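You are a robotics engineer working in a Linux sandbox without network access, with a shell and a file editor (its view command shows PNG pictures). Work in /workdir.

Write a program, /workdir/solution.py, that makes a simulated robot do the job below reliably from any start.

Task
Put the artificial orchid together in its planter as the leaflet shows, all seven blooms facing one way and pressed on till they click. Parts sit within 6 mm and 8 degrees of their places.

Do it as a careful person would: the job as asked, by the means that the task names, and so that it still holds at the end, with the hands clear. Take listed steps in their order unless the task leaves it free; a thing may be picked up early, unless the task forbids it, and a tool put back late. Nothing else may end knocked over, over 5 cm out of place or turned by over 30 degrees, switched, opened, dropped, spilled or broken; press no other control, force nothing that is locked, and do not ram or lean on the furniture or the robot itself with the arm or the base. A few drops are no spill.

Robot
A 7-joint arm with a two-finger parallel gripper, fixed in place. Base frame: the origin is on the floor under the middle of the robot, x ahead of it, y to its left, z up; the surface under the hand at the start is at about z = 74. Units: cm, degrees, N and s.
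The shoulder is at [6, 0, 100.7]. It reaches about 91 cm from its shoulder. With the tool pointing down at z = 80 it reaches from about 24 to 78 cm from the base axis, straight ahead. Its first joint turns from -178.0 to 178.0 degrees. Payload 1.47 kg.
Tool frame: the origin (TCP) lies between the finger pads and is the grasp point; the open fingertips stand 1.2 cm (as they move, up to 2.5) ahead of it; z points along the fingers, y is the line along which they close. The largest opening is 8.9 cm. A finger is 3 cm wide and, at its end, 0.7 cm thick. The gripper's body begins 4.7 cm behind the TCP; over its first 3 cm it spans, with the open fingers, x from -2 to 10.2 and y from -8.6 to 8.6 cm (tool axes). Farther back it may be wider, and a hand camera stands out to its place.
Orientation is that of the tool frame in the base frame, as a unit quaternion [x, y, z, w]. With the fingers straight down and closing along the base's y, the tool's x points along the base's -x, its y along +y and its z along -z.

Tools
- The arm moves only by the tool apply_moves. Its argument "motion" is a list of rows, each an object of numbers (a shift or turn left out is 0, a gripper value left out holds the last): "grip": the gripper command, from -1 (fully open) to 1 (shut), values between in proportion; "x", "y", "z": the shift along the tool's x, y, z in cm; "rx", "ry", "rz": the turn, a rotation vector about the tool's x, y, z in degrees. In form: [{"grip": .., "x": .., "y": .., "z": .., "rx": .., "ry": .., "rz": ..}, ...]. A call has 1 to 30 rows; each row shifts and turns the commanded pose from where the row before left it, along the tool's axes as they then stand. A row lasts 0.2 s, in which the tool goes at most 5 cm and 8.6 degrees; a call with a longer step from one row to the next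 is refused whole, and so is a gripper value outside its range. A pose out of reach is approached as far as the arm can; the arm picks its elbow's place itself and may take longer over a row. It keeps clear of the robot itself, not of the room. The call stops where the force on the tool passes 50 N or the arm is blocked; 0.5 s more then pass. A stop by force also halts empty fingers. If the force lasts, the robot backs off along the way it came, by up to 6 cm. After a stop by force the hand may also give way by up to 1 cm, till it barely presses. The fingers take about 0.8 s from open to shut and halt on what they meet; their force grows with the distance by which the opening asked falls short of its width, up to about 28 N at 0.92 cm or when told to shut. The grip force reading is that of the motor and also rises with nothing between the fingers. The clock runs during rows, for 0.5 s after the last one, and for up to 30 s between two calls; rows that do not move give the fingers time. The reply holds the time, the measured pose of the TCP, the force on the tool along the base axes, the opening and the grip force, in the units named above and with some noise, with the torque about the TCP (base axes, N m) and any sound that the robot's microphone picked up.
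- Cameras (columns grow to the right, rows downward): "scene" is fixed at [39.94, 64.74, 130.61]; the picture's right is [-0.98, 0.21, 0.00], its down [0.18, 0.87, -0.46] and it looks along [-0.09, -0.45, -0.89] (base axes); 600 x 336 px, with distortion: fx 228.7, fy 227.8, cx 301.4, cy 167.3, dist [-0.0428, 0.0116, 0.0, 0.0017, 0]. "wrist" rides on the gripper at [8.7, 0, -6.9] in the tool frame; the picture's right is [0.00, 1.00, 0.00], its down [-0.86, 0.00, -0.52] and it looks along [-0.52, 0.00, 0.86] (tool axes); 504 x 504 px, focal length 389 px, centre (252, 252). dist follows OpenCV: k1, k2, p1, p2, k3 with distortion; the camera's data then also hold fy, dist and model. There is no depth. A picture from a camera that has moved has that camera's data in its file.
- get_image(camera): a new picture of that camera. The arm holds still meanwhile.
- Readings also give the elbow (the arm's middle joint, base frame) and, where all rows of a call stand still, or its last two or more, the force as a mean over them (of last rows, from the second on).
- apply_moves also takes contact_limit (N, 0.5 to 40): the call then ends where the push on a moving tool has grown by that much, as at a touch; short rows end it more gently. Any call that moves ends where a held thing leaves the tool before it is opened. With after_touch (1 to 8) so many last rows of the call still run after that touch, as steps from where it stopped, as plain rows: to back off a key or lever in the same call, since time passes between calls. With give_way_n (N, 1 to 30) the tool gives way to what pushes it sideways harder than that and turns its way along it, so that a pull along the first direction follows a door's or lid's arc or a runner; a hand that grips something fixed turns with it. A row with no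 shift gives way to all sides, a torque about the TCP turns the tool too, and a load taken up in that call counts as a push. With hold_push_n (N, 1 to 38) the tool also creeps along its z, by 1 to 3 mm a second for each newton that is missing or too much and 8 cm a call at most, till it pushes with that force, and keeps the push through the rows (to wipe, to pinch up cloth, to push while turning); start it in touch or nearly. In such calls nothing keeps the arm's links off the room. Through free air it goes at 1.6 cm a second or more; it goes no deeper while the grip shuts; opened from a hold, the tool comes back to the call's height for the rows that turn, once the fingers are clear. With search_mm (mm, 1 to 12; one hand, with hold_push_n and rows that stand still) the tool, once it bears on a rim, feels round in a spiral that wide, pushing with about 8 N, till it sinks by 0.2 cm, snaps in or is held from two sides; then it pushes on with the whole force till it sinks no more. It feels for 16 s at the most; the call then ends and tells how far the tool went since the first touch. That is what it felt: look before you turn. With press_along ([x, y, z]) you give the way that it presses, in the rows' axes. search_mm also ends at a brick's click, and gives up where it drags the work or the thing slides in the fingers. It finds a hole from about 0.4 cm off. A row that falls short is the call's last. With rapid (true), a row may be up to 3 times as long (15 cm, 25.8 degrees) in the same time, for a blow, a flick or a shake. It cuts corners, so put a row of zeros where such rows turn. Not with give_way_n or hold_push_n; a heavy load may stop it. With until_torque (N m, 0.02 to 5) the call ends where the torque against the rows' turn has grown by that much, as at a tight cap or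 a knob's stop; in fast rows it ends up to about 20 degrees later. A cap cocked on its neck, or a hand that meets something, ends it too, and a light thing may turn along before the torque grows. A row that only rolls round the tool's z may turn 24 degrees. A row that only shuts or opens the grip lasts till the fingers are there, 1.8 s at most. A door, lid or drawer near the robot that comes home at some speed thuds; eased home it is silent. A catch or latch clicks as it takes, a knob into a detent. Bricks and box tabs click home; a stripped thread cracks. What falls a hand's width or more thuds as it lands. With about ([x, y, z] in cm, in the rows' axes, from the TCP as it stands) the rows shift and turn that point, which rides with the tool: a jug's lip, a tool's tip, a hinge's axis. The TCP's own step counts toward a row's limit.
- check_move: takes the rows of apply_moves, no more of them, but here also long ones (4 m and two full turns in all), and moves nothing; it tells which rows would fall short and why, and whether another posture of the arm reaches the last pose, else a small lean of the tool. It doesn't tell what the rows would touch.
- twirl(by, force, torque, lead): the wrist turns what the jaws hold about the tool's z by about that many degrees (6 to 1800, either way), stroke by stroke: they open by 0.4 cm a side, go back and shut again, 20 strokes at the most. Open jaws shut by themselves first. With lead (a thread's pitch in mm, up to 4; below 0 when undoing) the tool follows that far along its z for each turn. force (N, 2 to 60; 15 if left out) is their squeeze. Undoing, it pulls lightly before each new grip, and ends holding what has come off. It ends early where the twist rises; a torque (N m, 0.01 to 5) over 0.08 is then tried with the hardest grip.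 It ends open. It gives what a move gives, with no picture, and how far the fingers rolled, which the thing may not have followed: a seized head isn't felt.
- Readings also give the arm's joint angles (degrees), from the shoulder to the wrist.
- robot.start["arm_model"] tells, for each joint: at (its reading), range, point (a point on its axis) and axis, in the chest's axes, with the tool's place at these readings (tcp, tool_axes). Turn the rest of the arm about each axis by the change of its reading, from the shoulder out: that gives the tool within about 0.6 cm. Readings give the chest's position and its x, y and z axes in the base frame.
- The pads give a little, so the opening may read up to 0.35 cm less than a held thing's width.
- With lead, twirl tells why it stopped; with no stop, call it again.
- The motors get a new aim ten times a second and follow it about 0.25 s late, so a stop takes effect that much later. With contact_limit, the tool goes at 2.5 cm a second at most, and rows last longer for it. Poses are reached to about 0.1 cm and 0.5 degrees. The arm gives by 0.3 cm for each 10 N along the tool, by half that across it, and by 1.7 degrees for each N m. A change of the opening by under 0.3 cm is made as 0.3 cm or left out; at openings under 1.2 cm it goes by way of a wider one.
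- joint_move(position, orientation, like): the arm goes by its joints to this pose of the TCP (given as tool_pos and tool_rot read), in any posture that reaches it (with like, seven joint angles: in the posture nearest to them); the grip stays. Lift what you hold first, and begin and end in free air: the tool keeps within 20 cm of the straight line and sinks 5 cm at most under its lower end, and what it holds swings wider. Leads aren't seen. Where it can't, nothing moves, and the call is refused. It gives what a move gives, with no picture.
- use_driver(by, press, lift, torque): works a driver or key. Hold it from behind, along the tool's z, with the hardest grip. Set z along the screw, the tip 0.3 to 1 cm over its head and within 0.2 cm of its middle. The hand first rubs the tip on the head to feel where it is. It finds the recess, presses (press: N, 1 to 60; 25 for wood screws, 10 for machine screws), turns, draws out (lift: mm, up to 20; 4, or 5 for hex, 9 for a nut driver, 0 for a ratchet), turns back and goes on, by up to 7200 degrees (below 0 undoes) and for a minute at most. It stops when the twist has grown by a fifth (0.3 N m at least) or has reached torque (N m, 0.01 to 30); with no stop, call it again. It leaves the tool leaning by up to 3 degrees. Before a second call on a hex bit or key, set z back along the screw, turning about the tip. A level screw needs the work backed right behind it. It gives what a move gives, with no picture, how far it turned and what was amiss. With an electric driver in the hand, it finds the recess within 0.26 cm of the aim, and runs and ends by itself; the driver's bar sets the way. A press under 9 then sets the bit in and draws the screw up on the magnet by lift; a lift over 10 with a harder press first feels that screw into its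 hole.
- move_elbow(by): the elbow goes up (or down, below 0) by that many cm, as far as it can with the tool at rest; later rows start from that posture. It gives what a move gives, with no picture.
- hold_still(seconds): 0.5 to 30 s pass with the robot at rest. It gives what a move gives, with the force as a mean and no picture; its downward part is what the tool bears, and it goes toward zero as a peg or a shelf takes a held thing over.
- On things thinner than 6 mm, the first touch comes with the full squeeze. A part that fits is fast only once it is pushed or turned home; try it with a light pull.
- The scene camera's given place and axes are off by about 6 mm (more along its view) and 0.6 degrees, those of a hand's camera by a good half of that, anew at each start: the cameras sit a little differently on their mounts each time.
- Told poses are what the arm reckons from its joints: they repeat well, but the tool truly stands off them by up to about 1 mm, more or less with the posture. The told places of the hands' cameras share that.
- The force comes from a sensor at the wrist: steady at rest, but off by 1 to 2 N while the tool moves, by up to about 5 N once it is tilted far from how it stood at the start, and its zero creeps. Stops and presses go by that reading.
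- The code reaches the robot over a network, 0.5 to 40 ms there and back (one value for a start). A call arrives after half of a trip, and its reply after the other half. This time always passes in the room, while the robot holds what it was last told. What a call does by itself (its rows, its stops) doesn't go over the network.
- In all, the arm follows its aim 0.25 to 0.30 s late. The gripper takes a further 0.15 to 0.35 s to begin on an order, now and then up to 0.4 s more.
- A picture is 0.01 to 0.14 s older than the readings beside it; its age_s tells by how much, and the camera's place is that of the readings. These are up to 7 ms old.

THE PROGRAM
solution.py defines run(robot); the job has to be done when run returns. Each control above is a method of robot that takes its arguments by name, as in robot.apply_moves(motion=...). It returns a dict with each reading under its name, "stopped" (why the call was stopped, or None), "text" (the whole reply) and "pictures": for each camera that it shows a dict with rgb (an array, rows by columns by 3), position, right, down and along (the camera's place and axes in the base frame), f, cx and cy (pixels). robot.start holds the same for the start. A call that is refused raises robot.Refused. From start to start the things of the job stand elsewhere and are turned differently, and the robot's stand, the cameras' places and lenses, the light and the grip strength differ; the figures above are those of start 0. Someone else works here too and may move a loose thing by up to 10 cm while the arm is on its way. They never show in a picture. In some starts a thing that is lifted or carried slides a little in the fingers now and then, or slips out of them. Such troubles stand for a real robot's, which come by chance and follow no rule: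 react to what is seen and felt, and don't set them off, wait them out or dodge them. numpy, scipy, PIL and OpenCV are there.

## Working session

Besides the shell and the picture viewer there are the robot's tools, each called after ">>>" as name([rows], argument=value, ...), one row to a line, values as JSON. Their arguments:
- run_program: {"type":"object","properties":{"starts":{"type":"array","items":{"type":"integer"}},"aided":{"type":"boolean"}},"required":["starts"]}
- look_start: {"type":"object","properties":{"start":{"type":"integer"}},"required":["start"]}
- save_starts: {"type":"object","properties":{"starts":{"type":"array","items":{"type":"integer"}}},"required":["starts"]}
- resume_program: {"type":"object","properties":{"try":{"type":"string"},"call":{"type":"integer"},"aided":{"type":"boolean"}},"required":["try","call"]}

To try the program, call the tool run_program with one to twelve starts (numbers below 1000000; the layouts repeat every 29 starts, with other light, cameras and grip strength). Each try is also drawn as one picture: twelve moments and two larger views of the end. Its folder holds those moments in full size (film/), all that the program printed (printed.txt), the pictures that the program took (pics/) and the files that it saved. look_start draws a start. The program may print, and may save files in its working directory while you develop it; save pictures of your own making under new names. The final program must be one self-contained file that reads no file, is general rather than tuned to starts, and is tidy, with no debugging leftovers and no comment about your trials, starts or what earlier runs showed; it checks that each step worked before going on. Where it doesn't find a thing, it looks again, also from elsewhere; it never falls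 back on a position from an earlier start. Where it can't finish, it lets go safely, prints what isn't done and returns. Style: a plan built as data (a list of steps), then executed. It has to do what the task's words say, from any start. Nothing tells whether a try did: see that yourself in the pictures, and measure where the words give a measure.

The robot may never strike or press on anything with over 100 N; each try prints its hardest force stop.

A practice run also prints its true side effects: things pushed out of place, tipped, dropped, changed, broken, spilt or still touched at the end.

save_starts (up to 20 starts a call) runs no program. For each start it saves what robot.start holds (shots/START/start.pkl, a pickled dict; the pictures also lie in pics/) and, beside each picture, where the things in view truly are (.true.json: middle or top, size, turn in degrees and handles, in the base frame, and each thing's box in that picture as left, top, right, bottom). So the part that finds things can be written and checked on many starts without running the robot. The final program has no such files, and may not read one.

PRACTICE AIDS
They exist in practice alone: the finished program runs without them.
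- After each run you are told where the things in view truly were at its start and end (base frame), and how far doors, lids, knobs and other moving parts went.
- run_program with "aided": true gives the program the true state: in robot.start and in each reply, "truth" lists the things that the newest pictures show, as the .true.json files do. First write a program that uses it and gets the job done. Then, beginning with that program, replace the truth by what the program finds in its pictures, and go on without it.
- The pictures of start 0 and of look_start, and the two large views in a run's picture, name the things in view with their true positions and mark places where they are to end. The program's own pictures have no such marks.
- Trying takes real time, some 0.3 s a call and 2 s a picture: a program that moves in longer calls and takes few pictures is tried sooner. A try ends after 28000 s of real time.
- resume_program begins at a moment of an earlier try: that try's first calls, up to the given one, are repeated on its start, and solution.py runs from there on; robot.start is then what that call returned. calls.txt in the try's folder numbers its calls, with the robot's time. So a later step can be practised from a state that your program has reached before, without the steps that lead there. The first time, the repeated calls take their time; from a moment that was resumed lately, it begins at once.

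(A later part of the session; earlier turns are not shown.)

View /workdir/tmp/a.png

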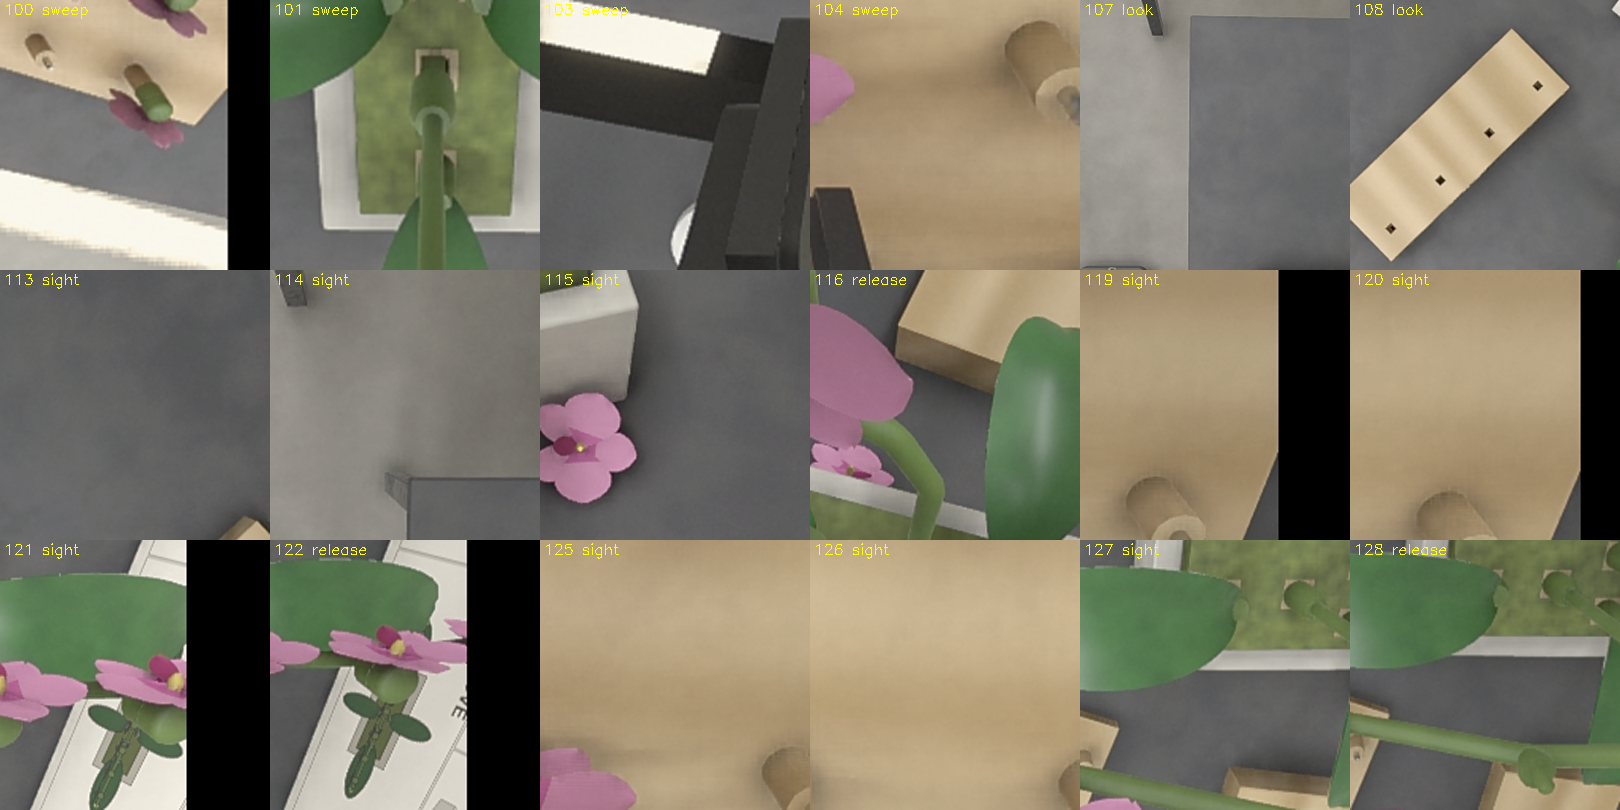

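```bash
cd /workdir && wc -l prog/*.py src/log.py && cat prog/a_geometry.py prog/b_arm.py prog/c_shapes.py
```

```text
   133 prog/a_geometry.py
   140 prog/b_arm.py
   279 prog/c_shapes.py
   143 prog/d1_planning.py
   203 prog/d2_grasps.py
   479 prog/e_vision.py
    66 prog/f_control.py
   291 prog/g_bench.py
   413 prog/h_job.py
   126 src/log.py
  2273 total
"""Puts the artificial orchid together in its planter. Lengths are in cm, angles in degrees, forces in N."""
import contextlib
import copy
import functools
import heapq
import itertools
import math
import re

import cv2
import numpy as np
from scipy import ndimage
from scipy.interpolate import CubicSpline
from scipy.spatial import ConvexHull, Delaunay, cKDTree
from scipy.spatial.transform import Rotation

X, Y, Z = np.eye(3)
TABLE = 74.0


class Trouble(Exception):
    """A step did not work out."""


# ---------------------------------------------------------------- geometry
def sin(degrees):
    return np.sin(np.radians(degrees))


def cos(degrees):
    return np.cos(np.radians(degrees))


def length(v):
    return np.linalg.norm(v, axis=-1)


def unit(v):
    v = np.asarray(v, float)
    return v / (length(v)[..., None] + 1e-12)


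def dots(a, b):
    return np.einsum('...i,...i->...', a, b)


def angle(a, b):
    return np.degrees(np.arccos(np.clip(dots(unit(a), unit(b)), -1, 1)))


def pose(R, p):
    T = np.eye(4)
    T[:3, :3], T[:3, 3] = R, p
    return T


def shift(*p):
    return pose(np.eye(3), p[0] if len(p) == 1 else p)


def turn(axis, degrees):
    return pose(Rotation.from_rotvec(unit(axis) * degrees, degrees=True).as_matrix(), 0)


def upright(x, y, z, yaw):
    return shift(x, y, z) @ turn(Z, yaw)


def frame(z, y, p):
    """The pose at p whose z axis is z and whose y axis is nearest to y."""
    z = unit(z)
    y = unit(y - np.dot(y, z) * z)
    return pose(np.column_stack([np.cross(y, z), y, z]), p)


def inverse(T):
    return pose(T[:3, :3].T, -T[:3, :3].T @ T[:3, 3])


def rigid(T):
    """The pose, cleared of rounding errors."""
    return pose(Rotation.from_matrix(T[:3, :3]).as_matrix(), T[:3, 3])


def nudge(v):
    """The pose given by a shift and a rotation vector."""
    return pose(Rotation.from_rotvec(v[3:6], degrees=True).as_matrix(), v[:3])


def offset(A, B):
    """Shift and rotation vector from pose A to pose B, in A's axes."""
    D = inverse(A) @ B
    return np.r_[D[:3, 3], Rotation.from_matrix(D[:3, :3]).as_rotvec(degrees=True)]


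def apart(A, B):
    """Distance and angle between two poses."""
    v = offset(A, B)
    return length(v[:3]), length(v[3:])


def between(A, B, count):
    """Poses in equal steps from A, which is left out, to B."""
    v = offset(A, B)
    return [A @ nudge(v * (i + 1) / count) for i in range(count)]


def apply(T, points):
    """Points carried by one pose or by each of an array of poses."""
    return points @ np.swapaxes(T[..., :3, :3], -1, -2) + (T[:3, 3] if T.ndim == 2 else T[..., None, :3, 3])


def yaw_of(T):
    return math.degrees(math.atan2(T[1, 0], T[0, 0]))


def grid(*axes):
    return np.array(list(itertools.product(*axes)), float)


def thin_out(points, cell):
    return points[np.unique(np.floor(points / cell), axis=0, return_index=True)[1]]


def spread_out(points, count):
    """So many of the points, as far from each other as can be."""
    chosen, gap = [], length(points - points.mean(0))
    for _ in range(min(count, len(points))):
        chosen.append(points[gap.argmax()])
        gap = np.minimum(gap if len(chosen) > 1 else np.inf, length(points - chosen[-1]))
    return np.array(chosen)


# ---------------------------------------------------------------- the arm and the hand
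SHOULDER = np.array([6.0, 0.0, 100.7])
LINKS = [(0, 0, 0), (0, -90, 0), (0, 90, 29.3), (5.25, 90, 0), (7.75, 90, 34.25), (0, 90, 0), (7.6, -90, 24.7)]
LIMITS = np.array([[-175, 175], [-116, 118], [-175, 175], [-3, 181], [-175, 175], [-95, 178], [-175, 175.0]])
ARM_BALLS = np.array([  # link, centre in its frame, radius
    (1, 0, 0, 7, 5.5), (1, 0, -8, 8, 4.5), (1, 0, -15, 7, 5), (1, 0, -15, 0, 5), (2, 0, 0, -8, 5), (2, 3, 0, -2, 5.8),
    (3, 0, 0, 0, 5.8), (3, 0, 0, 7, 5), (3, 7, -6, 7, 4.5), (3, 7.75, -12, 3, 5), (4, 0, 0, -17, 4.4),
    (4, 0, 0, -11, 4.4), (4, 0, 5, -6, 4.2), (4, 0, 5, 0, 4.5), (4, 0, 0, -5, 4.2), (5, 0, 0, 0, 4.5),
    (6, 0, 0, -26.5, 4.4), (6, 0, 0, -22, 4.4), (6, 0, 0, -18, 4.2)])
BASE_BALLS = np.array([(6, 0, z, 6) for z in (78, 85, 92, 100)], float)
OPEN = 8.8


def link_frames(q):
    """Frames (n, 7, 4, 4) of the seven links for joint angles (n, 7); the last is the tool's."""
    q = np.radians(np.atleast_2d(q))
    q[:, 3] = np.pi - q[:, 3]
    T = np.tile(shift(SHOULDER), (len(q), 1, 1))
    frames = []
    for i, (a, alpha, d) in enumerate(LINKS):
        ca, sa, c, s = cos(alpha), sin(alpha), np.cos(q[:, i]), np.sin(q[:, i])
        A = np.zeros_like(T)
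        A[:, 0, 0], A[:, 0, 1], A[:, 0, 3] = c, -s, a
        A[:, 1, 0], A[:, 1, 1], A[:, 1, 2], A[:, 1, 3] = s * ca, c * ca, -sa, -sa * d
        A[:, 2, 0], A[:, 2, 1], A[:, 2, 2], A[:, 2, 3] = s * sa, c * sa, ca, ca * d
        A[:, 3, 3] = 1
        T = T @ A
        frames.append(T)
    return np.stack(frames, 1)


def tool_at(q):
    return link_frames(q)[0, 6]


def jacobian(frames):
    """How the tool shifts (m) and turns (rad) with each joint (rad)."""
    axes = frames[:, :, :3, 2] * np.array([1, 1, 1, -1, 1, 1, 1])[:, None]
    arms = (frames[:, 6:, :3, 3] - frames[:, :, :3, 3]) / 100
    return np.concatenate([np.cross(axes, arms), axes], 2).transpose(0, 2, 1)


def follow(q, way, step=2.0):
    """Postures (steps, n, 7) that the arm passes from each of q as the tool shifts along the vector way."""
    count = max(1, math.ceil(length(way) / step))
    passed = [np.atleast_2d(q)]
    start = link_frames(q)[:, 6]
    for i in range(1, count + 1):
        q = passed[-1]
        for _ in range(2):
            frames = link_frames(q)
            J, T = jacobian(frames), frames[:, 6]
            twist = np.cross(T[:, :3, :3], start[:, :3, :3], axis=1).sum(2) / 2
            miss = np.c_[(start[:, :3, 3] + way * i / count - T[:, :3, 3]) / 100, twist]
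            Jt = J.transpose(0, 2, 1)
            q = q + np.degrees(Jt @ np.linalg.solve(J @ Jt + 1e-5 * np.eye(6), miss[..., None]))[..., 0]
        passed.append(q)
    return np.array(passed)


def postures(T, step=6.0):
    """All joint angles within the limits that put the tool at T, with the last joint on a grid."""
    q7 = np.radians(np.arange(-171, 171.1, step))
    x6 = np.outer(np.cos(q7), T[:3, 0]) - np.outer(np.sin(q7), T[:3, 1])
    z6 = np.cross(x6, T[:3, 2])
    reach = T[:3, 3] - 24.7 * T[:3, 2] - 7.6 * x6 - SHOULDER
    upper, fore = math.hypot(29.3, 5.25), math.hypot(34.25, 7.75)
    cos_elbow = (upper ** 2 + fore ** 2 - length(reach) ** 2) / (2 * upper * fore)
    q4 = np.arccos(np.clip(cos_elbow, -1, 1)) - math.atan2(5.25, 29.3) - math.atan2(7.75, 34.25)
    # In the arm's plane (out, up) the wrist lies towards w, and the forearm's axis points along f.
    f = np.stack([np.sin(q4), -np.cos(q4)], 1)
    w = unit(np.array([5.25, 29.3]) + 34.25 * f + 7.75 * np.stack([np.cos(q4), np.sin(q4)], 1))
    f_along, f_across = dots(f, w), f[:, 0] * w[:, 1] - f[:, 1] * w[:, 0]
    u = unit(reach)
    side = z6 - dots(z6, u)[:, None] * u
    # The plane swivels about u till the forearm's axis is square to the sixth joint's.
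    cos_swivel = -f_along * dots(z6, u) / (f_across * length(side) + 1e-12)
    ok = (np.abs(cos_elbow) < 1) & (np.abs(cos_swivel) <= 1)
    q7, x6, z6, q4, w, u, side, cos_swivel, f_along, f_across = (
        a[ok] for a in (q7, x6, z6, q4, w, u, unit(side), cos_swivel, f_along, f_across))
    found = []
    for sign in (1, -1):
        v = cos_swivel[:, None] * side + sign * np.sqrt(1 - cos_swivel ** 2)[:, None] * np.cross(u, side)
        x3, z3 = w[:, :1] * u + w[:, 1:] * v, w[:, 1:] * u - w[:, :1] * v
        z5 = f_along[:, None] * u + f_across[:, None] * v
        x4 = np.cos(q4)[:, None] * x3 + np.sin(q4)[:, None] * z3
        x5 = np.cross(z5, z6)
        q5 = np.arctan2(dots(np.cross(x4, x5), z5), dots(x4, x5))
        q6 = np.arctan2(dots(np.cross(x5, x6), z6), dots(x5, x6))
        for flip in (1, -1):
            q1 = np.arctan2(flip * z3[:, 1], flip * z3[:, 0])
            q2 = flip * np.arccos(np.clip(z3[:, 2], -1, 1))
            x2 = np.stack([np.cos(q1) * np.cos(q2), np.sin(q1) * np.cos(q2), -np.sin(q2)], 1)
            q3 = np.arctan2(dots(np.cross(x2, x3), z3), dots(x2, x3))
            found.append(np.degrees(np.stack([q1, q2, q3, np.pi - q4, q5, q6, q7], 1)))
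    q = np.concatenate(found)
    return q[limit_room(q) > 0]


def stretch(tools):
    """The least distance from shoulder to wrist for each of the tool poses."""
    way = tools[:, :3, 3] - 24.7 * tools[:, :3, 2] - SHOULDER
    return np.hypot(dots(way, tools[:, :3, 2]), length(np.cross(way, tools[:, :3, 2])) - 7.6)


def limit_room(q):
    return np.minimum(q - LIMITS[:, 0], LIMITS[:, 1] - q).min(-1)


def awkwardness(q):
    """A cost for postures that are twisted, have a low elbow, or are near a joint's limit or a singularity."""
    frames = link_frames(q)
    ease = np.linalg.svd(jacobian(frames) * np.array([1, 1, 1, .3, .3, .3])[:, None], compute_uv=False)[:, -1]
    twist = np.maximum(0, np.abs(np.atleast_2d(q)[:, [2, 4]]) - (50, 80)).sum(1)
    return (4 * np.maximum(0, 124 - frames[:, 3, 2, 3]) + 4 * np.maximum(0, 20 - limit_room(q))
            + 3000 * np.maximum(0, 0.05 - ease) + twist)


def fingertip(width):
    """How far the fingertips stand ahead of the TCP."""
    return math.sqrt(5.5 ** 2 - (width / 2 - 0.9) ** 2) - 2.99


@functools.lru_cache(None)
def hand_balls(width, fine=False):
    """Balls (x, y, z, radius) that fill the hand, in the tool frame."""
    if fine:
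        finger = [grid(np.linspace(-1.15, 1.15, 6), [0.35], np.linspace(-3.65, -0.35, 8), [0.35]),
                  grid(np.linspace(-1.35, 1.35, 7), [0.15, 0.55], [-0.15], [0.15]),
                  grid([-0.45, 0.45], [1.0], np.linspace(-3.7, -1.45, 4), [0.52])]
    else:
        finger = [grid([-0.8, 0.8], [0.5], [-0.7, -2.0, -3.2], [1.05])]
    finger += [grid([-0.65, 0.65], [0.95], [-4.6], [0.98]), [(0, 2.0, -5.8, 1.2), (0, 2.7, -7.4, 1.4), (0, 0.6, -6.2, 1)]]
    finger = np.concatenate(finger) + (0, width / 2, fingertip(width), 0)
    body = [grid([0], [-3, 0, 3], [-7], [2.6]), grid([0], [-1.8, 1.8], [-10.5], [3.7]),
            [(0, 0, -14, 4.4), (-4, 0, -9.6, 2.3), (-4, 0, -11, 2.3)],
            [(9.2, 0, -8.2, 2.3), (7, 0, -9.9, 1.4), (5, 0, -11.4, 1.4)]]
    return np.concatenate([finger, finger * (1, -1, 1, 1)] + body)


# ---------------------------------------------------------------- the things
class Block:
    """A thing made of boxes, each a pose and half sizes, with marks: edges where it shows light against dark."""

    def __init__(self, *boxes, marks=()):
        self.boxes = [(T, np.array(half, float)) for T, half in boxes]
        self.marks = np.concatenate(marks) if marks else None
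        self.pieces = [apply(T, grid([-1, 1], [-1, 1], [-1, 1]) * half) for T, half in self.boxes]
        self.middle, self.hull = self.pieces[0].mean(0), np.concatenate(self.pieces)

    def distance(self, points):
        least = np.full(len(points), np.inf)
        for T, half in self.boxes:
            out = np.abs((points - T[:3, 3]) @ T[:3, :3]) - half
            least = np.minimum(least, length(np.maximum(out, 0)) + np.minimum(out.max(1), 0))
        return least

    def crosses(self, eye, points):
        """Which of the lines from the eye to the points pass through the thing."""
        crossed = np.zeros(len(points), bool)
        for T, half in self.boxes:
            origin, way = (eye - T[:3, 3]) @ T[:3, :3], (points - eye) @ T[:3, :3] + 1e-9
            a, b = (-half - origin) / way, (half - origin) / way
            enter, leave = np.minimum(a, b).max(1), np.maximum(a, b).min(1)
            crossed |= (enter < leave) & (leave > 0) & (enter < 1 - 0.1 / length(way))
        return crossed

    def skin(self):
        return skin_of(self.pieces, 0.5)


class Part:
    """A thing made of convex pieces, each an array of corners, listed by colour."""

    def __init__(self, **coloured):
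        self.coloured = coloured
        self.pieces = sum(coloured.values(), [])
        self.skin = skin_of(self.pieces, 0.2)
        self.tree = cKDTree(self.skin)
        self.low, self.high = self.skin.min(0), self.skin.max(0)
        self.middle = self.skin.mean(0)
        self.hull = self.skin[ConvexHull(self.skin).vertices]
        self.spots = {colour: spread_out(skin_of(pieces, 0.4), 48 // len(coloured)) for colour, pieces in coloured.items()}

    def gaps(self):
        """The distance to the skin on a grid round the part."""
        axes = [np.arange(a - 6, b + 6.3, 0.3) for a, b in zip(self.low, self.high)]
        return self.tree.query(np.stack(np.meshgrid(*axes, indexing='ij'), -1), eps=0.2)[0]

    def distance(self, points):
        least = length(np.maximum(0, np.maximum(self.low - points, points - self.high)))
        near = least < 6
        least[near] = ndimage.map_coordinates(self.gaps, (points[near] - self.low + 6).T / 0.3, order=1)
        near = least < 0.6
        least[near] = self.tree.query(points[near])[0]
        return least


def skin_of(pieces, cell):
    """Points spread over the surfaces of convex pieces."""
    points = []
    for piece in pieces:
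        for corners in piece[ConvexHull(piece, qhull_options='QJ').simplices]:
            n = math.ceil(length(corners - np.roll(corners, 1, 0)).max() / cell * 1.3)
            a, b = np.triu_indices(n + 1)
            points.append(np.c_[a, b - a, n - b] / n @ corners)
    return thin_out(np.concatenate(points), cell)


def resting_up(shape, about):
    """The direction in a part's frame, near the given one, that points up when it lies on the table."""
    faces = ConvexHull(shape.hull - shape.middle).equations
    return -faces[np.argmax(faces[:, 3] - np.maximum(0, angle(-faces[:, :3], about) - 35)), :3]


def slab(half_x, half_y, height):
    """A box that hangs below its frame."""
    return shift(0, 0, -height / 2), (half_x, half_y, height / 2)


def border(half_x, half_y, T=np.eye(4), count=12, light_inside=True):
    """Marks round a rectangle: for each a point, a second along the edge and a third on the dark side."""
    out = 1 if light_inside else -1
    marks = []
    for side in (1, -1):
        for across, along, a, b in ((X, Y, half_x, half_y), (Y, X, half_y, half_x)):
            spots = np.linspace(-1, 1, max(4, round(count * b / max(a, b))) + 2)[1:-1]
            marks += [side * a * across + spot * b * along + 0.05 * np.array([0 * X, along, out * side * across])
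                      for spot in spots]
    return apply(T, np.array(marks))


def lathe(profile, at=(0, 0, 0), sides=16):
    """A round piece from its radii and heights."""
    around = np.arange(sides) * 360 / sides
    return np.concatenate([np.c_[r * cos(around), r * sin(around), np.full(sides, z)] for r, z in profile]) + at


def rod(a, b, radius):
    size = length(b - a)
    ends = [(0.7 * radius, -0.7 * radius), (radius, 0), (radius, size), (0.7 * radius, size + 0.7 * radius)]
    return apply(frame(b - a, Y, a), lathe(ends, sides=10))


PEG = 2.27
COLLAR = 0.67


def plug():
    """The square peg and the round collar of a leaf or spike. The frame's origin is the collar's foot."""
    return [grid([-0.4, 0.4], [-0.4, 0.4], [0, -PEG]), lathe([(COLLAR, 0), (COLLAR, 2.02), (0.5, 2.7)])]


def leaf(rib, widths, fold):
    """A leaf arching towards +x, from the control points of its midrib and its half widths."""
    def curve(u):
        k = np.arange(5)
        return np.array([1, 4, 6, 4, 1]) * u[:, None] ** k * (1 - u[:, None]) ** (4 - k) @ np.insert(rib, 1, 0, 1)
    u = np.linspace(0, 1, 15)
    normal = np.cross(unit(curve(u + 1e-4) - curve(u - 1e-4)), Y)
    half = CubicSpline([0, .1, .25, .45, .65, .8, .92, 1], widths)(u)
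    section = [(0, 0, 0.09), (0.5, 0.12, 0.1), (1, fold, 0.115)]
    part = Part(green=plug() + [
        np.array([curve(u)[j] + side * half[j] * out * Y + (half[j] * rise + face * thick) * normal[j]
                  for j in (i, i + 1) for out, rise, thick in section for face in (1, -1)])
        for i in range(len(u) - 1) for side in (1, -1)])
    part.rib, part.normals, part.halves, part.fold = curve(u), normal, half, fold
    return part


PIN_FOOT, PIN_TOP = 0.89, 1.78


def spike(stems, pins):
    """A flower spike arching towards +x. The first stem ends in the bud; pins stand on the given nodes."""
    stems = [np.insert(np.array(stem, float), 1, 0, 1) for stem in stems]
    nodes = np.insert(np.array(pins, float), 1, 0, 1)
    pieces = plug() + [rod(a, b, 0.28) for stem in stems for a, b in zip(stem, stem[1:])]
    pieces.append(lathe([(0.66 * cos(a), 0.68 * sin(a)) for a in range(-75, 76, 30)], stems[0][-1], 10))
    for node in nodes:
        pieces += [lathe([(0.3, 0.1), (0.4, 0.45), (0.445, PIN_FOOT)], node, 12),
                   lathe([(0.19, PIN_FOOT), (0.19, PIN_TOP - 0.15), (0.1, PIN_TOP)], node, 10)]
    part = Part(green=pieces)
    part.stem, part.seats = stems[0], nodes + PIN_FOOT * Z
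    return part


CAP = 0.7


def bloom():
    """A bloom facing +x. The frame's origin is the foot of its cap."""
    u = np.array([0, .15, .3, .45, .6, .75, .85, .93, 1])
    petals = []
    for lean, size, width, peak, blunt, depth, slope in [
            (0, 2.417, 0.838, 1.442, 0.755, 0.786, 0.109), (79.5, 2.426, 1.248, 1.351, 0.661, 0.841, 0.12),
            (143.2, 2.477, 0.725, 1.57, 0.742, 0.823, 0.094), (180, 1.3, 0.44, 1.2, 0.6, 0.95, 0.42)]:
        half = width * np.sin(np.pi * (0.985 * u + 0.005) ** peak) ** blunt
        flat = np.array([(depth + slope * r + face, side * h, r)
                         for r, h in zip(u * size, half) for side in (1, -1) for face in (0.025, -0.025)])
        petals += [apply(shift(1.2 * Z) @ turn(X, a), flat) for a in {lean % 360, -lean % 360}]
    return Part(green=[lathe([(CAP, 0), (CAP, 1.75), (0.65, 1.86), (0.44, 2.0)], sides=24)], pink=petals)


SOCKETS = {'long leaf': [upright(6.6, 0, 0, 0), upright(-6.6, 0, 0, 180)],
           'short leaf': [upright(0, 1.4, 0, 90), upright(0, -1.4, 0, -90)],
           'spike': [upright(3, 0, 0, 0), upright(-3, 0, 0, 180)]}
LEAF_HOLES = [upright(x, -1.95, 0, 90) for x in (-11.1, -3.7, 3.7, 11.1)]
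POSTS = [upright(x, y, 1.87, -90) for x, y in [(-6.8, -3), (0, -3), (6.8, -3), (-10.2, 3.8), (-3.4, 3.8), (3.4, 3.8),
                                               (10.2, 3.8)]]
RACKS = {'leaf rack': [(kind, T) for T in LEAF_HOLES for kind in ('long leaf', 'short leaf')],
         'spike rack': [('short spike', upright(10, -2.8, 0, 180)), ('tall spike', upright(-4, 2.8, 0, 0))],
         'bloom rack': [('bloom', T) for T in POSTS]}
HEIGHTS = {'planter': 7, 'moss': 4, 'leaf rack': 3, 'spike rack': 3, 'bloom rack': 1.2, 'leaflet': 0}
MOSS_HEIGHT = 1.43
RIM = border(10, 4.4, shift(0, 0, -MOSS_HEIGHT), 24)
BOARD = turn(Y, 30) @ shift(0, 0, 15) @ turn(Y, 90)

SHAPES = {
    'long leaf': leaf([(0.231, 2.4), (1.048, 4.186), (4.674, 6.966), (10.505, 5.053), (12.467, 3.566)],
                      [0.704, 1.161, 1.83, 2.414, 2.367, 1.796, 1.01, 0.194], 0.347),
    'short leaf': leaf([(0.17, 2.4), (0.559, 4.18), (3.363, 7.141), (7.201, 5.014), (8.455, 3.617)],
                       [0.611, 0.962, 1.546, 2.036, 1.986, 1.49, 0.83, 0.204], 0.325),
    'short spike': spike([[(0, 2.5), (0, 9.65), (1, 11.63), (3, 12.64), (8.3, 12.65), (13.5, 10.94), (15.78, 9.5)]],
                         [(3, 12.64), (8.3, 12.65), (13.5, 10.94)]),
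    'tall spike': spike([[(0, 2.5), (0, 16.65), (0.4, 18.87), (1.4, 20.27), (6.7, 20.47), (11.9, 18.16), (14.17, 16.41)],
                         [(0, 15.5), (-2.04, 17.46), (-4, 18.16)]],
                        [(-4, 18.16), (1.4, 20.27), (6.7, 20.47), (11.9, 18.16)]),
    'bloom': bloom(),
    'moss': Block(slab(8.5, 2.8, 4), marks=[border(half, half, T, 4, half > 0.5) for half in (0.712, 0.386)
                                            for T in sum(SOCKETS.values(), [])]),
    'planter': Block(slab(10, 4.4, 7), marks=[border(10, 4.4, count=24), border(8.58, 2.88, np.eye(4), 24, False)]),
    'leaf rack': Block(slab(13.5, 4.5, 3), marks=[border(13.5, 4.5, count=24)]
                       + [border(0.445, 0.445, T, 4, False) for T in LEAF_HOLES]),
    'spike rack': Block(slab(12, 4.5, 3), marks=[border(12, 4.5, count=24)]),
    'bloom rack': Block(slab(13, 5.4, 1.2), marks=[border(13, 5.4, count=24)]),
    'leaflet': Block((BOARD @ shift(0, 0, 0.3), (15.2, 21.1, 0.3)), (shift(12, 0, 4), (7.5, 21.1, 4)),
                     marks=[border(15, 21, BOARD, 30)]),
    'room': Block((shift(0, 0, TABLE - 50), (200, 200, 50)), (shift(-10.2, 17.1, 120), (3, 3, 50)),
                  (shift(-10.2, 17.1, 150), (12, 12, 9))),
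}


def finger_boxes(width):
    """The fingers as the hand's camera sees them."""
    tip, half = fingertip(width), width / 2
    return Block(*[box for side in (1, -1) for box in (
        (shift(0, side * (half + 0.45), tip - 1.9), (1.62, 0.5, 2.02)),
        (shift(0, side * (half + 1.0), tip - 2.6), (1.2, 0.7, 1.7)),
        (shift(0, side * (half + 2.1), tip - 6), (1.8, 2.2, 2.4)))])


class Thing:
    def __init__(self, kind, T, shape=None):
        self.kind, self.shape, self.T = kind, shape or SHAPES[kind], T
        self.seat, self.score, self.examined, self.failures = None, 0, False, 0

    @property
    def sort(self):
        return self.kind.split()[-1]

    @property
    def base(self):
        return self.seat and self.seat.base

    @property
    def place(self):
        return self.T[:3, 3]

    @property
    def marks(self):
        """A block's marks. The moss in the planter also has those of the planter's rim."""
        return np.r_[self.shape.marks, RIM] if self.kind == 'moss' and self.seat else self.shape.marks

    def at(self, T):
        """A copy at another pose."""
        moved = copy.copy(self)
        moved.T = T
        return moved

    def away(self, T):
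        """By how much its farthest point would move if it took pose T."""
        return length(apply(T, self.shape.hull) - apply(self.T, self.shape.hull)).max()

    def distance(self, points):
        return self.shape.distance(self.local(points))

    def local(self, points):
        return (points - self.T[:3, 3]) @ self.T[:3, :3]

    @property
    def middle(self):
        return apply(self.T, self.shape.middle)

    @property
    def nominal(self):
        """The pose that it would have if it stood quite true on its seat or on the table."""
        if isinstance(self.shape, Part):
            return self.seat.T if self.seat else self.T
        z = self.base.nominal[2, 3] + self.seat.local[2, 3] if self.seat else TABLE + HEIGHTS[self.kind]
        return upright(*self.place[:2], z, yaw_of(self.T))

    @property
    def sits_true(self):
        distance, twist = apart(self.T, self.nominal)
        return distance < 0.6 and twist < 9


class Seat:
    """A place for a part on another thing."""

    def __init__(self, base, local):
        self.base, self.local = base, local

    @property
    def T(self):
        return self.base.T @ self.local
```

```bash
cd /workdir && cat prog/d1_planning.py prog/d2_grasps.py
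```

```text
# ---------------------------------------------------------------- keeping clear
FAR = 6.0


def ball_room(things, centres, radii):
    """The least gap, up to FAR, between the things and each set of balls; centres is (sets, balls, 3)."""
    least = np.full(len(centres), FAR)
    middles = centres.mean(1)
    sizes = (length(centres - middles[:, None]) + radii).max(1, initial=0)
    for thing in things:
        near = thing.distance(middles) - sizes < least
        gaps = thing.distance(centres[near].reshape(-1, 3)).reshape(-1, len(radii)) - radii
        least[near] = np.minimum(least[near], gaps.min(1))
    return least


def hand_room(things, tools, width):
    """The least gap between the things and the hand at each of the tool poses."""
    balls = np.r_[hand_balls(round(width, 1), True), ARM_BALLS[-3:, 1:]]
    finger = balls[:, 3] < 0.6
    return np.minimum(*(ball_room(things, apply(tools, group[:, :3]), group[:, 3])
                        for group in (balls[finger], balls[~finger])))


def arm_centres(frames):
    links = frames[:, ARM_BALLS[:, 0].astype(int)]
    return np.einsum('nkij,kj->nki', links[..., :3, :3], ARM_BALLS[:, 1:4]) + links[..., :3, 3]


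class Space:
    """The free space for the arm with the hand at one opening, perhaps holding a part."""

    def __init__(self, things, width, load=None):
        self.things, self.hand = list(things), hand_balls(round(width, 1))
        if load is not None:
            self.hand = np.r_[self.hand, np.insert(thin_out(load, 1.0), 3, 0.5, 1)]

    def arm_room(self, q):
        """The least gap between the arm's links and the things, or the robot itself."""
        frames = link_frames(q)
        arm, radii = arm_centres(frames), ARM_BALLS[:, 4]
        hand = apply(frames[:, 6], self.hand[:, :3])
        base = np.broadcast_to(BASE_BALLS[:, :3], (len(arm), len(BASE_BALLS), 3))
        inner, inner_radii = np.concatenate([base, arm[:, :12]], 1), np.r_[BASE_BALLS[:, 3], radii[:12]]
        to_hand = length(hand[:, :, None] - inner[:, None]) - self.hand[:, 3:] - inner_radii
        to_wrist = length(arm[:, 11:, None] - inner[:, None, :9]) - radii[11:, None] - inner_radii[:9]
        own = np.minimum(to_hand.min((1, 2)), to_wrist.min((1, 2)))
        return np.minimum(ball_room(self.things, arm[:, :-3], radii[:-3]), np.where(own < 1, own - 1, 99))

    def tool_room(self, tools):
        balls = np.r_[self.hand, ARM_BALLS[-3:, 1:]]
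        return ball_room(self.things, apply(np.asarray(tools), balls[:, :3]), balls[:, 3])

    def room(self, q):
        return np.minimum(self.arm_room(q), self.tool_room(link_frames(q)[:, 6]))

    def stances(self, T, near, ways=(), keep=6, step=6.0, travel_weight=1.0):
        """The best clear postures for tool pose T, with costs; the tool can go on by each shift in ways."""
        q = postures(T, step)
        if len(q):
            q = q[limit_room(q) > 4]
        if not len(q):
            return q, np.zeros(0)
        cost = awkwardness(q) + travel_weight * travel(q, near)
        order = np.argsort(cost)[:40]
        q, cost = q[order], cost[order]
        ok = self.arm_room(q) > 1.5
        end = q
        for way in ways:
            passed = follow(end, way)
            end = passed[-1]
            ok &= (limit_room(passed).min(0) > 4) & (self.arm_room(end) > 1.0)
            ok &= np.abs(np.diff(passed, axis=0)).max((0, 2)) < 12
            cost = cost + awkwardness(end)
        order = np.flatnonzero(ok)[np.argsort(cost[ok])][:keep]
        return q[order], cost[order]

    def route(self, start, goal, gap):
        """Postures that lead from start to goal in straight joint moves, or None.

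        They keep the gap to all things, except near the ends, from where the room has to grow.
        """
        ends = np.array([start, goal])
        end_tools, end_room = link_frames(ends)[:, 6], self.room(ends)
        steepest, corners = angle(end_tools[:, :3, 2], -Z).max() + 35, np.array([3 * X, -3 * X, 3 * Y, -3 * Y])

        def clear(a, b):
            q = a + np.linspace(0, 1, 2 + int(np.abs(b - a).sum() / 4))[:, None] * (b - a)
            tools = link_frames(q)[:, 6]
            away = length(apply(tools, corners)[:, None] - apply(end_tools, corners)).max(-1)
            need = np.minimum(gap, (np.minimum(0.2 * gap * end_room, end_room - 0.1) + 0.04 * gap * away).min(1))
            return angle(tools[:, :3, 2], -Z).max() < steepest and all(
                (self.room(q[part]) >= need[part]).all() for part in (np.s_[::5], np.s_[:]))

        if clear(start, goal):
            return [goal]
        stops = np.array([stop for q, T in zip(ends, end_tools)
                          for way in (Z, unit(Z - T[:3, 2]), -T[:3, 2], unit(Z + unit((SHOULDER - T[:3, 3]) * (1, 1, 0))))
                          for stop in follow(q, 32 * way, 4)[[1, 2, 4, 6, 8], 0]])
        random, nodes, verdicts = np.random.default_rng(0), ends, {}
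        for spread in (0, 15, 25, 50, 80):
            mix, (a, b) = random.random((100, 1)), stops[random.integers(len(stops), size=(2, 100))]
            extra = a * mix + b * (1 - mix) + random.normal(0, spread, a.shape) if spread else stops
            extra = extra[(limit_room(extra) > 4) & (angle(link_frames(extra)[:, 6, :3, 2], -Z) < steepest)]
            extra = extra[self.room(extra) > 0.8 * gap]
            nodes = np.r_[nodes, extra[np.argsort(awkwardness(extra))][:24 if spread else 40]]
            path = lazy_search(nodes, clear, verdicts)
            if path:
                return path
        return None


def travel(a, b):
    """A cost for going from one posture to another."""
    change = np.abs(np.asarray(a) - b)
    return 0.7 * change.max(-1) + 0.1 * change.sum(-1)


def lazy_search(nodes, clear, verdicts, patience=200):
    """The cheapest chain from node 0 to node 1; links are tested only when they are about to be used."""
    cost = travel(nodes[:, None], nodes[None]) + 25
    queue, done, tests = [(0, 0, [0])], set(), 0
    while queue and tests < patience:
        _, spent, chain = heapq.heappop(queue)
        here = chain[-1]
        if here in done:
            continue
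        if len(chain) > 1:
            link = tuple(sorted(chain[-2:]))
            if link not in verdicts:
                verdicts[link] = clear(*nodes[list(link)])
                tests += 1
            if not verdicts[link]:
                continue
        if here == 1:
            return list(nodes[chain[1:]])
        done.add(here)
        for i in set(range(len(nodes))) - done:
            total = spent + cost[here, i]
            heapq.heappush(queue, (total + (cost[i, 1] if i != 1 else 0), total, chain + [i]))
    return None


# ---------------------------------------------------------------- grasps
class Grasps:
    """Tool poses in a part's frame, with the part's width there, the opening to come with, and a cost for each.

    A hand that comes askew by so many degrees rocks the part into line as it shuts.
    """

    def __init__(self, name, shape, width, play, options, askew=0):
        self.name, self.width, self.opening = name, width, width + play
        pads = shift(0, 0, fingertip(width) - 0.9)
        self.skew = pads @ turn(X, askew) @ inverse(pads)
        poses, costs = (np.array(a) for a in zip(*options))
        poses, costs = np.concatenate([poses, poses @ turn(Z, 180)]), np.tile(costs, 2) + 3 * abs(askew)
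        own = [Thing('own', np.eye(4), shape)]
        room = np.min([hand_room(own, backed(poses @ self.skew, back), self.opening) for back in (0, 1, 2.5)], 0)
        ok = (room > 0.18) & (hand_room(own, poses, width + 0.3) > 0.03)
        self.poses, self.costs = poses[ok], (costs + tightness(room, 0.4))[ok]


def tightness(room, ample=0.9):
    return 60 * np.maximum(0, ample - room)


def pinch(point, approach, closing, width, across, depth):
    """The tool pose that has the point between the pads, so far off their middle and so far behind their tips."""
    return frame(approach, closing, point) @ shift(-across, 0, depth - fingertip(width))


def pad_contact(G, points, width):
    """Which of the points lie between the pads."""
    x, _, z = apply(inverse(G), points).T
    return (np.abs(x) < 1.3) & (z < fingertip(width) - 0.25) & (z > fingertip(width) - 3.2)


def round_grasps(low, high, width, azimuths, elevations, enough):
    """Grasps across a stretch of the z axis; they cost more the less of it lies between the pads."""
    axis, options = np.outer(np.arange(low + 0.05, high, 0.1), Z), []
    for azimuth, elevation in grid(azimuths, elevations):
        turned = turn(Z, azimuth) @ turn(Y, -elevation)
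        for across, depth in grid(np.arange(-1.5, 1.6, 0.5), (0.1, 0.5, 1.1)):
            G = pinch(axis.mean(0), -turned[:3, 0], turned[:3, 1], width, across, depth)
            contact = 0.1 * pad_contact(G, axis, width).sum()
            if contact > enough / 2 and pad_contact(G @ shift(0, 0, -0.15), axis, width).sum() > 3:
                options.append((G, 40 * max(0, 1 - contact / enough)))
    return options


def leaf_grasps(shape):
    widest = shape.halves.argmax()
    edges = shape.rib[widest] + shape.fold * shape.halves[widest] * shape.normals[widest]
    width = 2 * shape.halves[widest]
    by_edges = [(pinch(edges, turn(Y, lean)[:3, :3] @ -Z, Y, width, across, depth),
                 0.15 * abs(lean) + 10 * abs(across) + 10 * abs(depth - 1.1))
                for lean, across, depth in grid(range(-180, 180, 15), (-0.5, 0, 0.5), (0.6, 1.1))]
    by_faces = []
    for i, side, lean in itertools.product(range(3, 13), (1, -1), range(-75, 76, 15)):
        out = unit(side * Y + shape.fold * shape.normals[i])
        normal = np.cross(out, np.cross(shape.normals[i], out))
        middle = shape.rib[i] + 0.5 * shape.halves[i] * out - 0.15 * normal
        by_faces.append((pinch(middle, turn(normal, lean)[:3, :3] @ -out, normal, 0.9, 0, 0.4 * shape.halves[i]),
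                         70 + 0.6 * abs(lean) + 2 * max(0, abs(lean) - 45) + 30 * max(0, i - 10)))
    by_collar = round_grasps(0, 2, 2 * COLLAR, range(0, 360, 15), range(-60, 76, 15), 1.6)
    by_peg = round_grasps(-PEG, -0.2, 0.8, range(0, 360, 90), range(-90, 31, 15), 1.6)
    return [Grasps('edges', shape, width, 1.6, by_edges), Grasps('faces', shape, 0.9, 1.3, by_faces),
            Grasps('collar', shape, 2 * COLLAR, 1.0, [(G, cost + 70) for G, cost in by_collar]),
            Grasps('peg', shape, 0.8, 1.2, [(G, cost + 90) for G, cost in by_peg]),
            *(Grasps('faces', shape, 0.9, 2.4, by_faces, askew) for askew in (20, -20, 36, -36))]


def spike_grasps(shape):
    top = shape.stem[1, 2]
    line = np.concatenate([np.linspace(a, b, round(10 * length(b - a))) for a, b in zip(shape.stem, shape.stem[1:])])
    by_bend = []
    for lean, across, drop in grid(range(-90, 31, 15), np.arange(-1.2, 1.3, 0.4), np.arange(-2, 3, 0.5)):
        G = pinch((top - drop) * Z, turn(Y, lean)[:3, :3] @ -Z, Y, 0.56, across, 0.5)
        held = line[pad_contact(G, line, 0.56)]
        if len(held) > 15:
            by_bend.append((G, 0.2 * abs(lean) + max(0, 35 - len(held)) + 3 * abs(drop - 0.5)))
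    by_stem = [(G, cost + 60) for z in (4.5, 7.5) for G, cost in
               round_grasps(z - 1.5, z + 1.5, 0.56, range(0, 360, 30), range(-45, 61, 15), 2.6)]
    return [Grasps('bend', shape, 0.56, 1.6, by_bend), Grasps('stem', shape, 0.56, 1.2, by_stem)]


def bloom_grasps(shape):
    by_cap = []
    for lean, across, depth in grid(range(-90, 16, 15), np.arange(-1, 1.1, 0.2), (0.3, 0.6, 0.9)):
        G = pinch(1.1 * Z, turn(Y, lean)[:3, :3] @ -Z, Y, 2 * CAP, across, depth)
        contact = 0.1 * pad_contact(G, np.outer(np.arange(0.05, 1.75, 0.1), Z), 2 * CAP).sum()
        if contact > 0.7:
            by_cap.append((G, 0.6 * abs(lean) + 25 * max(0, 1.1 - contact) + 10 * abs(across)))
    return [Grasps('cap', shape, 2 * CAP, 1.3, by_cap)]


def moss_grasps(shape):
    options = [(pinch((x, 0, 0), turn(Y, lean)[:3, :3] @ -Z, Y, 5.6, 0, 1.2), 12 * abs(x) + abs(lean))
               for x, lean in grid(range(-4, 5), (0, -15, 15))]
    return [Grasps('sides', shape, 5.6, play, options) for play in (1.8, 0.9)]


@functools.lru_cache(None)
def grasps_of(kind):
    makers = {'leaf': leaf_grasps, 'spike': spike_grasps, 'bloom': bloom_grasps, 'moss': moss_grasps}
    return makers[kind.split()[-1]](SHAPES[kind])


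STANDOFF = {'moss': 5.0, 'leaf': 4.5, 'spike': 4.5, 'bloom': 3.0}


def raised(T, height):
    return shift(0, 0, height) @ T


def backed(T, distance):
    return T @ shift(0, 0, -distance)


def clearance_costs(things, tools, opening, standoff):
    """Costs for having the hand at each of the tool poses, and for leaving them upwards or backwards."""
    lean = angle(tools[:, :3, 2], -Z)
    room = np.where((lean < 97) & (stretch(tools) < 64.6), FAR, 0)
    for move, share in [(backed, 0)] + list(itertools.product((backed, raised), (0.3, 0.6, 1))):
        ok = room > 0.15
        room[ok] = np.minimum(room[ok], hand_room(things, move(tools[ok], share * standoff), opening))
    return np.where(room > 0.15, tightness(room) + 0.2 * lean + 0.6 * np.maximum(0, lean - 60), np.inf)


def lift_room(part, others):
    """The least gap between the other things and a part that is raised to its standoff."""
    points = apply(part.T, thin_out(part.shape.skin, 0.6))
    heights = np.arange(0, STANDOFF[part.sort] + 0.6, 0.5)[:, None, None]
    return ball_room([t for t in others if t.kind != 'room'], points + heights * Z, np.zeros(len(points))).min()


def blindness(shape, poses, width):
    """Costs for grasps from which the camera has a poor view of an upright part and its foot."""
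    cameras, foot = poses @ MOUNT, shape.hull[:, 2].min() * Z
    eyes = cameras[:, :3, 3]
    lines = eyes[:, None] - (eyes - 4 * unit(eyes))[:, None] * np.linspace(0, 1, 30)[:, None]
    behind_part = shape.distance(lines.reshape(-1, 3)).reshape(len(eyes), 30).min(1) < 0.25
    in_hand = apply(np.linalg.inv(poses), np.r_[[foot], spread_out(shape.skin, 24)])
    seen = apply(inverse(MOUNT), in_hand)
    shown = (np.abs(seen[..., :2]).max(-1) < 0.6 * seen[..., 2]) & (seen[..., 2] > 6)
    shown &= ~finger_boxes(width).crosses(MOUNT[:3, 3], in_hand.reshape(-1, 3)).reshape(shown.shape)
    return (30 * behind_part + 150 * ~shown[:, 0] + 400 * np.maximum(0, 0.55 - shown.mean(1))
            + 3 * np.maximum(0, angle(foot - eyes, -Z) - 50) + 2 * np.maximum(0, angle(seen[:, 0], Z) - 22))


def pick_ways(tool, standoff):
    """Where the tool waits before a pick, and its shifts from there."""
    return backed(tool, standoff), [standoff * tool[:3, 2], standoff * Z]


def place_ways(tool, standoff):
    return raised(tool, standoff), [-standoff * Z, -standoff * tool[:3, 2]]


class Transfer:
    """A way to take a part and set it on a seat."""

    def __init__(self, part, family, grasp, seat, cost):
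        self.part, self.family, self.seat, self.cost = part, family, seat, cost
        self.planned = self.grasp = grasp


def cheapest(transfers):
    return min(filter(None, transfers), key=lambda transfer: transfer.cost, default=None)


def plan_transfer(part, seats, others, near, held=None):
    """The best way to take the part to one of the seats, or None. held is the transfer under way, if any."""
    standoff, space, known, best = STANDOFF[part.sort], Space(others, 4), {}, None

    def reach_cost(tool, ways):
        key = (ways, tuple((tool[:3, :3] * 10).round().flat), tuple((tool[:3, 3] / 1.5).round()))
        if key not in known:
            start, shifts = ways(tool, standoff)
            known[key] = 0.5 * min(space.stances(start, near, shifts, travel_weight=0.1)[1], default=np.inf)
        return known[key]

    for family in [held.family] if held else grasps_of(part.kind):
        poses, costs = held.grasp[None] if held else family.poses, np.zeros(1)
        if not held:
            if best and best.cost < family.costs.min() + 60:
                continue
            costs = family.costs + clearance_costs(others, part.T @ poses @ family.skew, family.opening, standoff)
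            poses, costs = poses[np.isfinite(costs)], costs[np.isfinite(costs)]
        if not len(poses) or not seats:
            continue
        if seats[0].base.kind != 'room':
            costs = costs + blindness(part.shape, poses, family.width)
        options, budget = [], len(known) + 250
        for seat in seats:
            total = costs + clearance_costs(others, seat.T @ poses, family.opening, standoff)
            options += [Transfer(part, family, poses[i], seat, total[i]) for i in np.flatnonzero(np.isfinite(total))]
        for option in sorted(options, key=lambda option: option.cost):
            if (best and option.cost > best.cost - 10) or len(known) > budget:
                break
            option.cost += 0 if held else reach_cost(part.T @ option.grasp @ family.skew, pick_ways)
            if np.isfinite(option.cost):
                option.cost += reach_cost(option.seat.T @ option.grasp, place_ways)
            if option.cost < (best.cost if best else np.inf):
                best, budget = option, min(budget, len(known) + 40)
    return best
```

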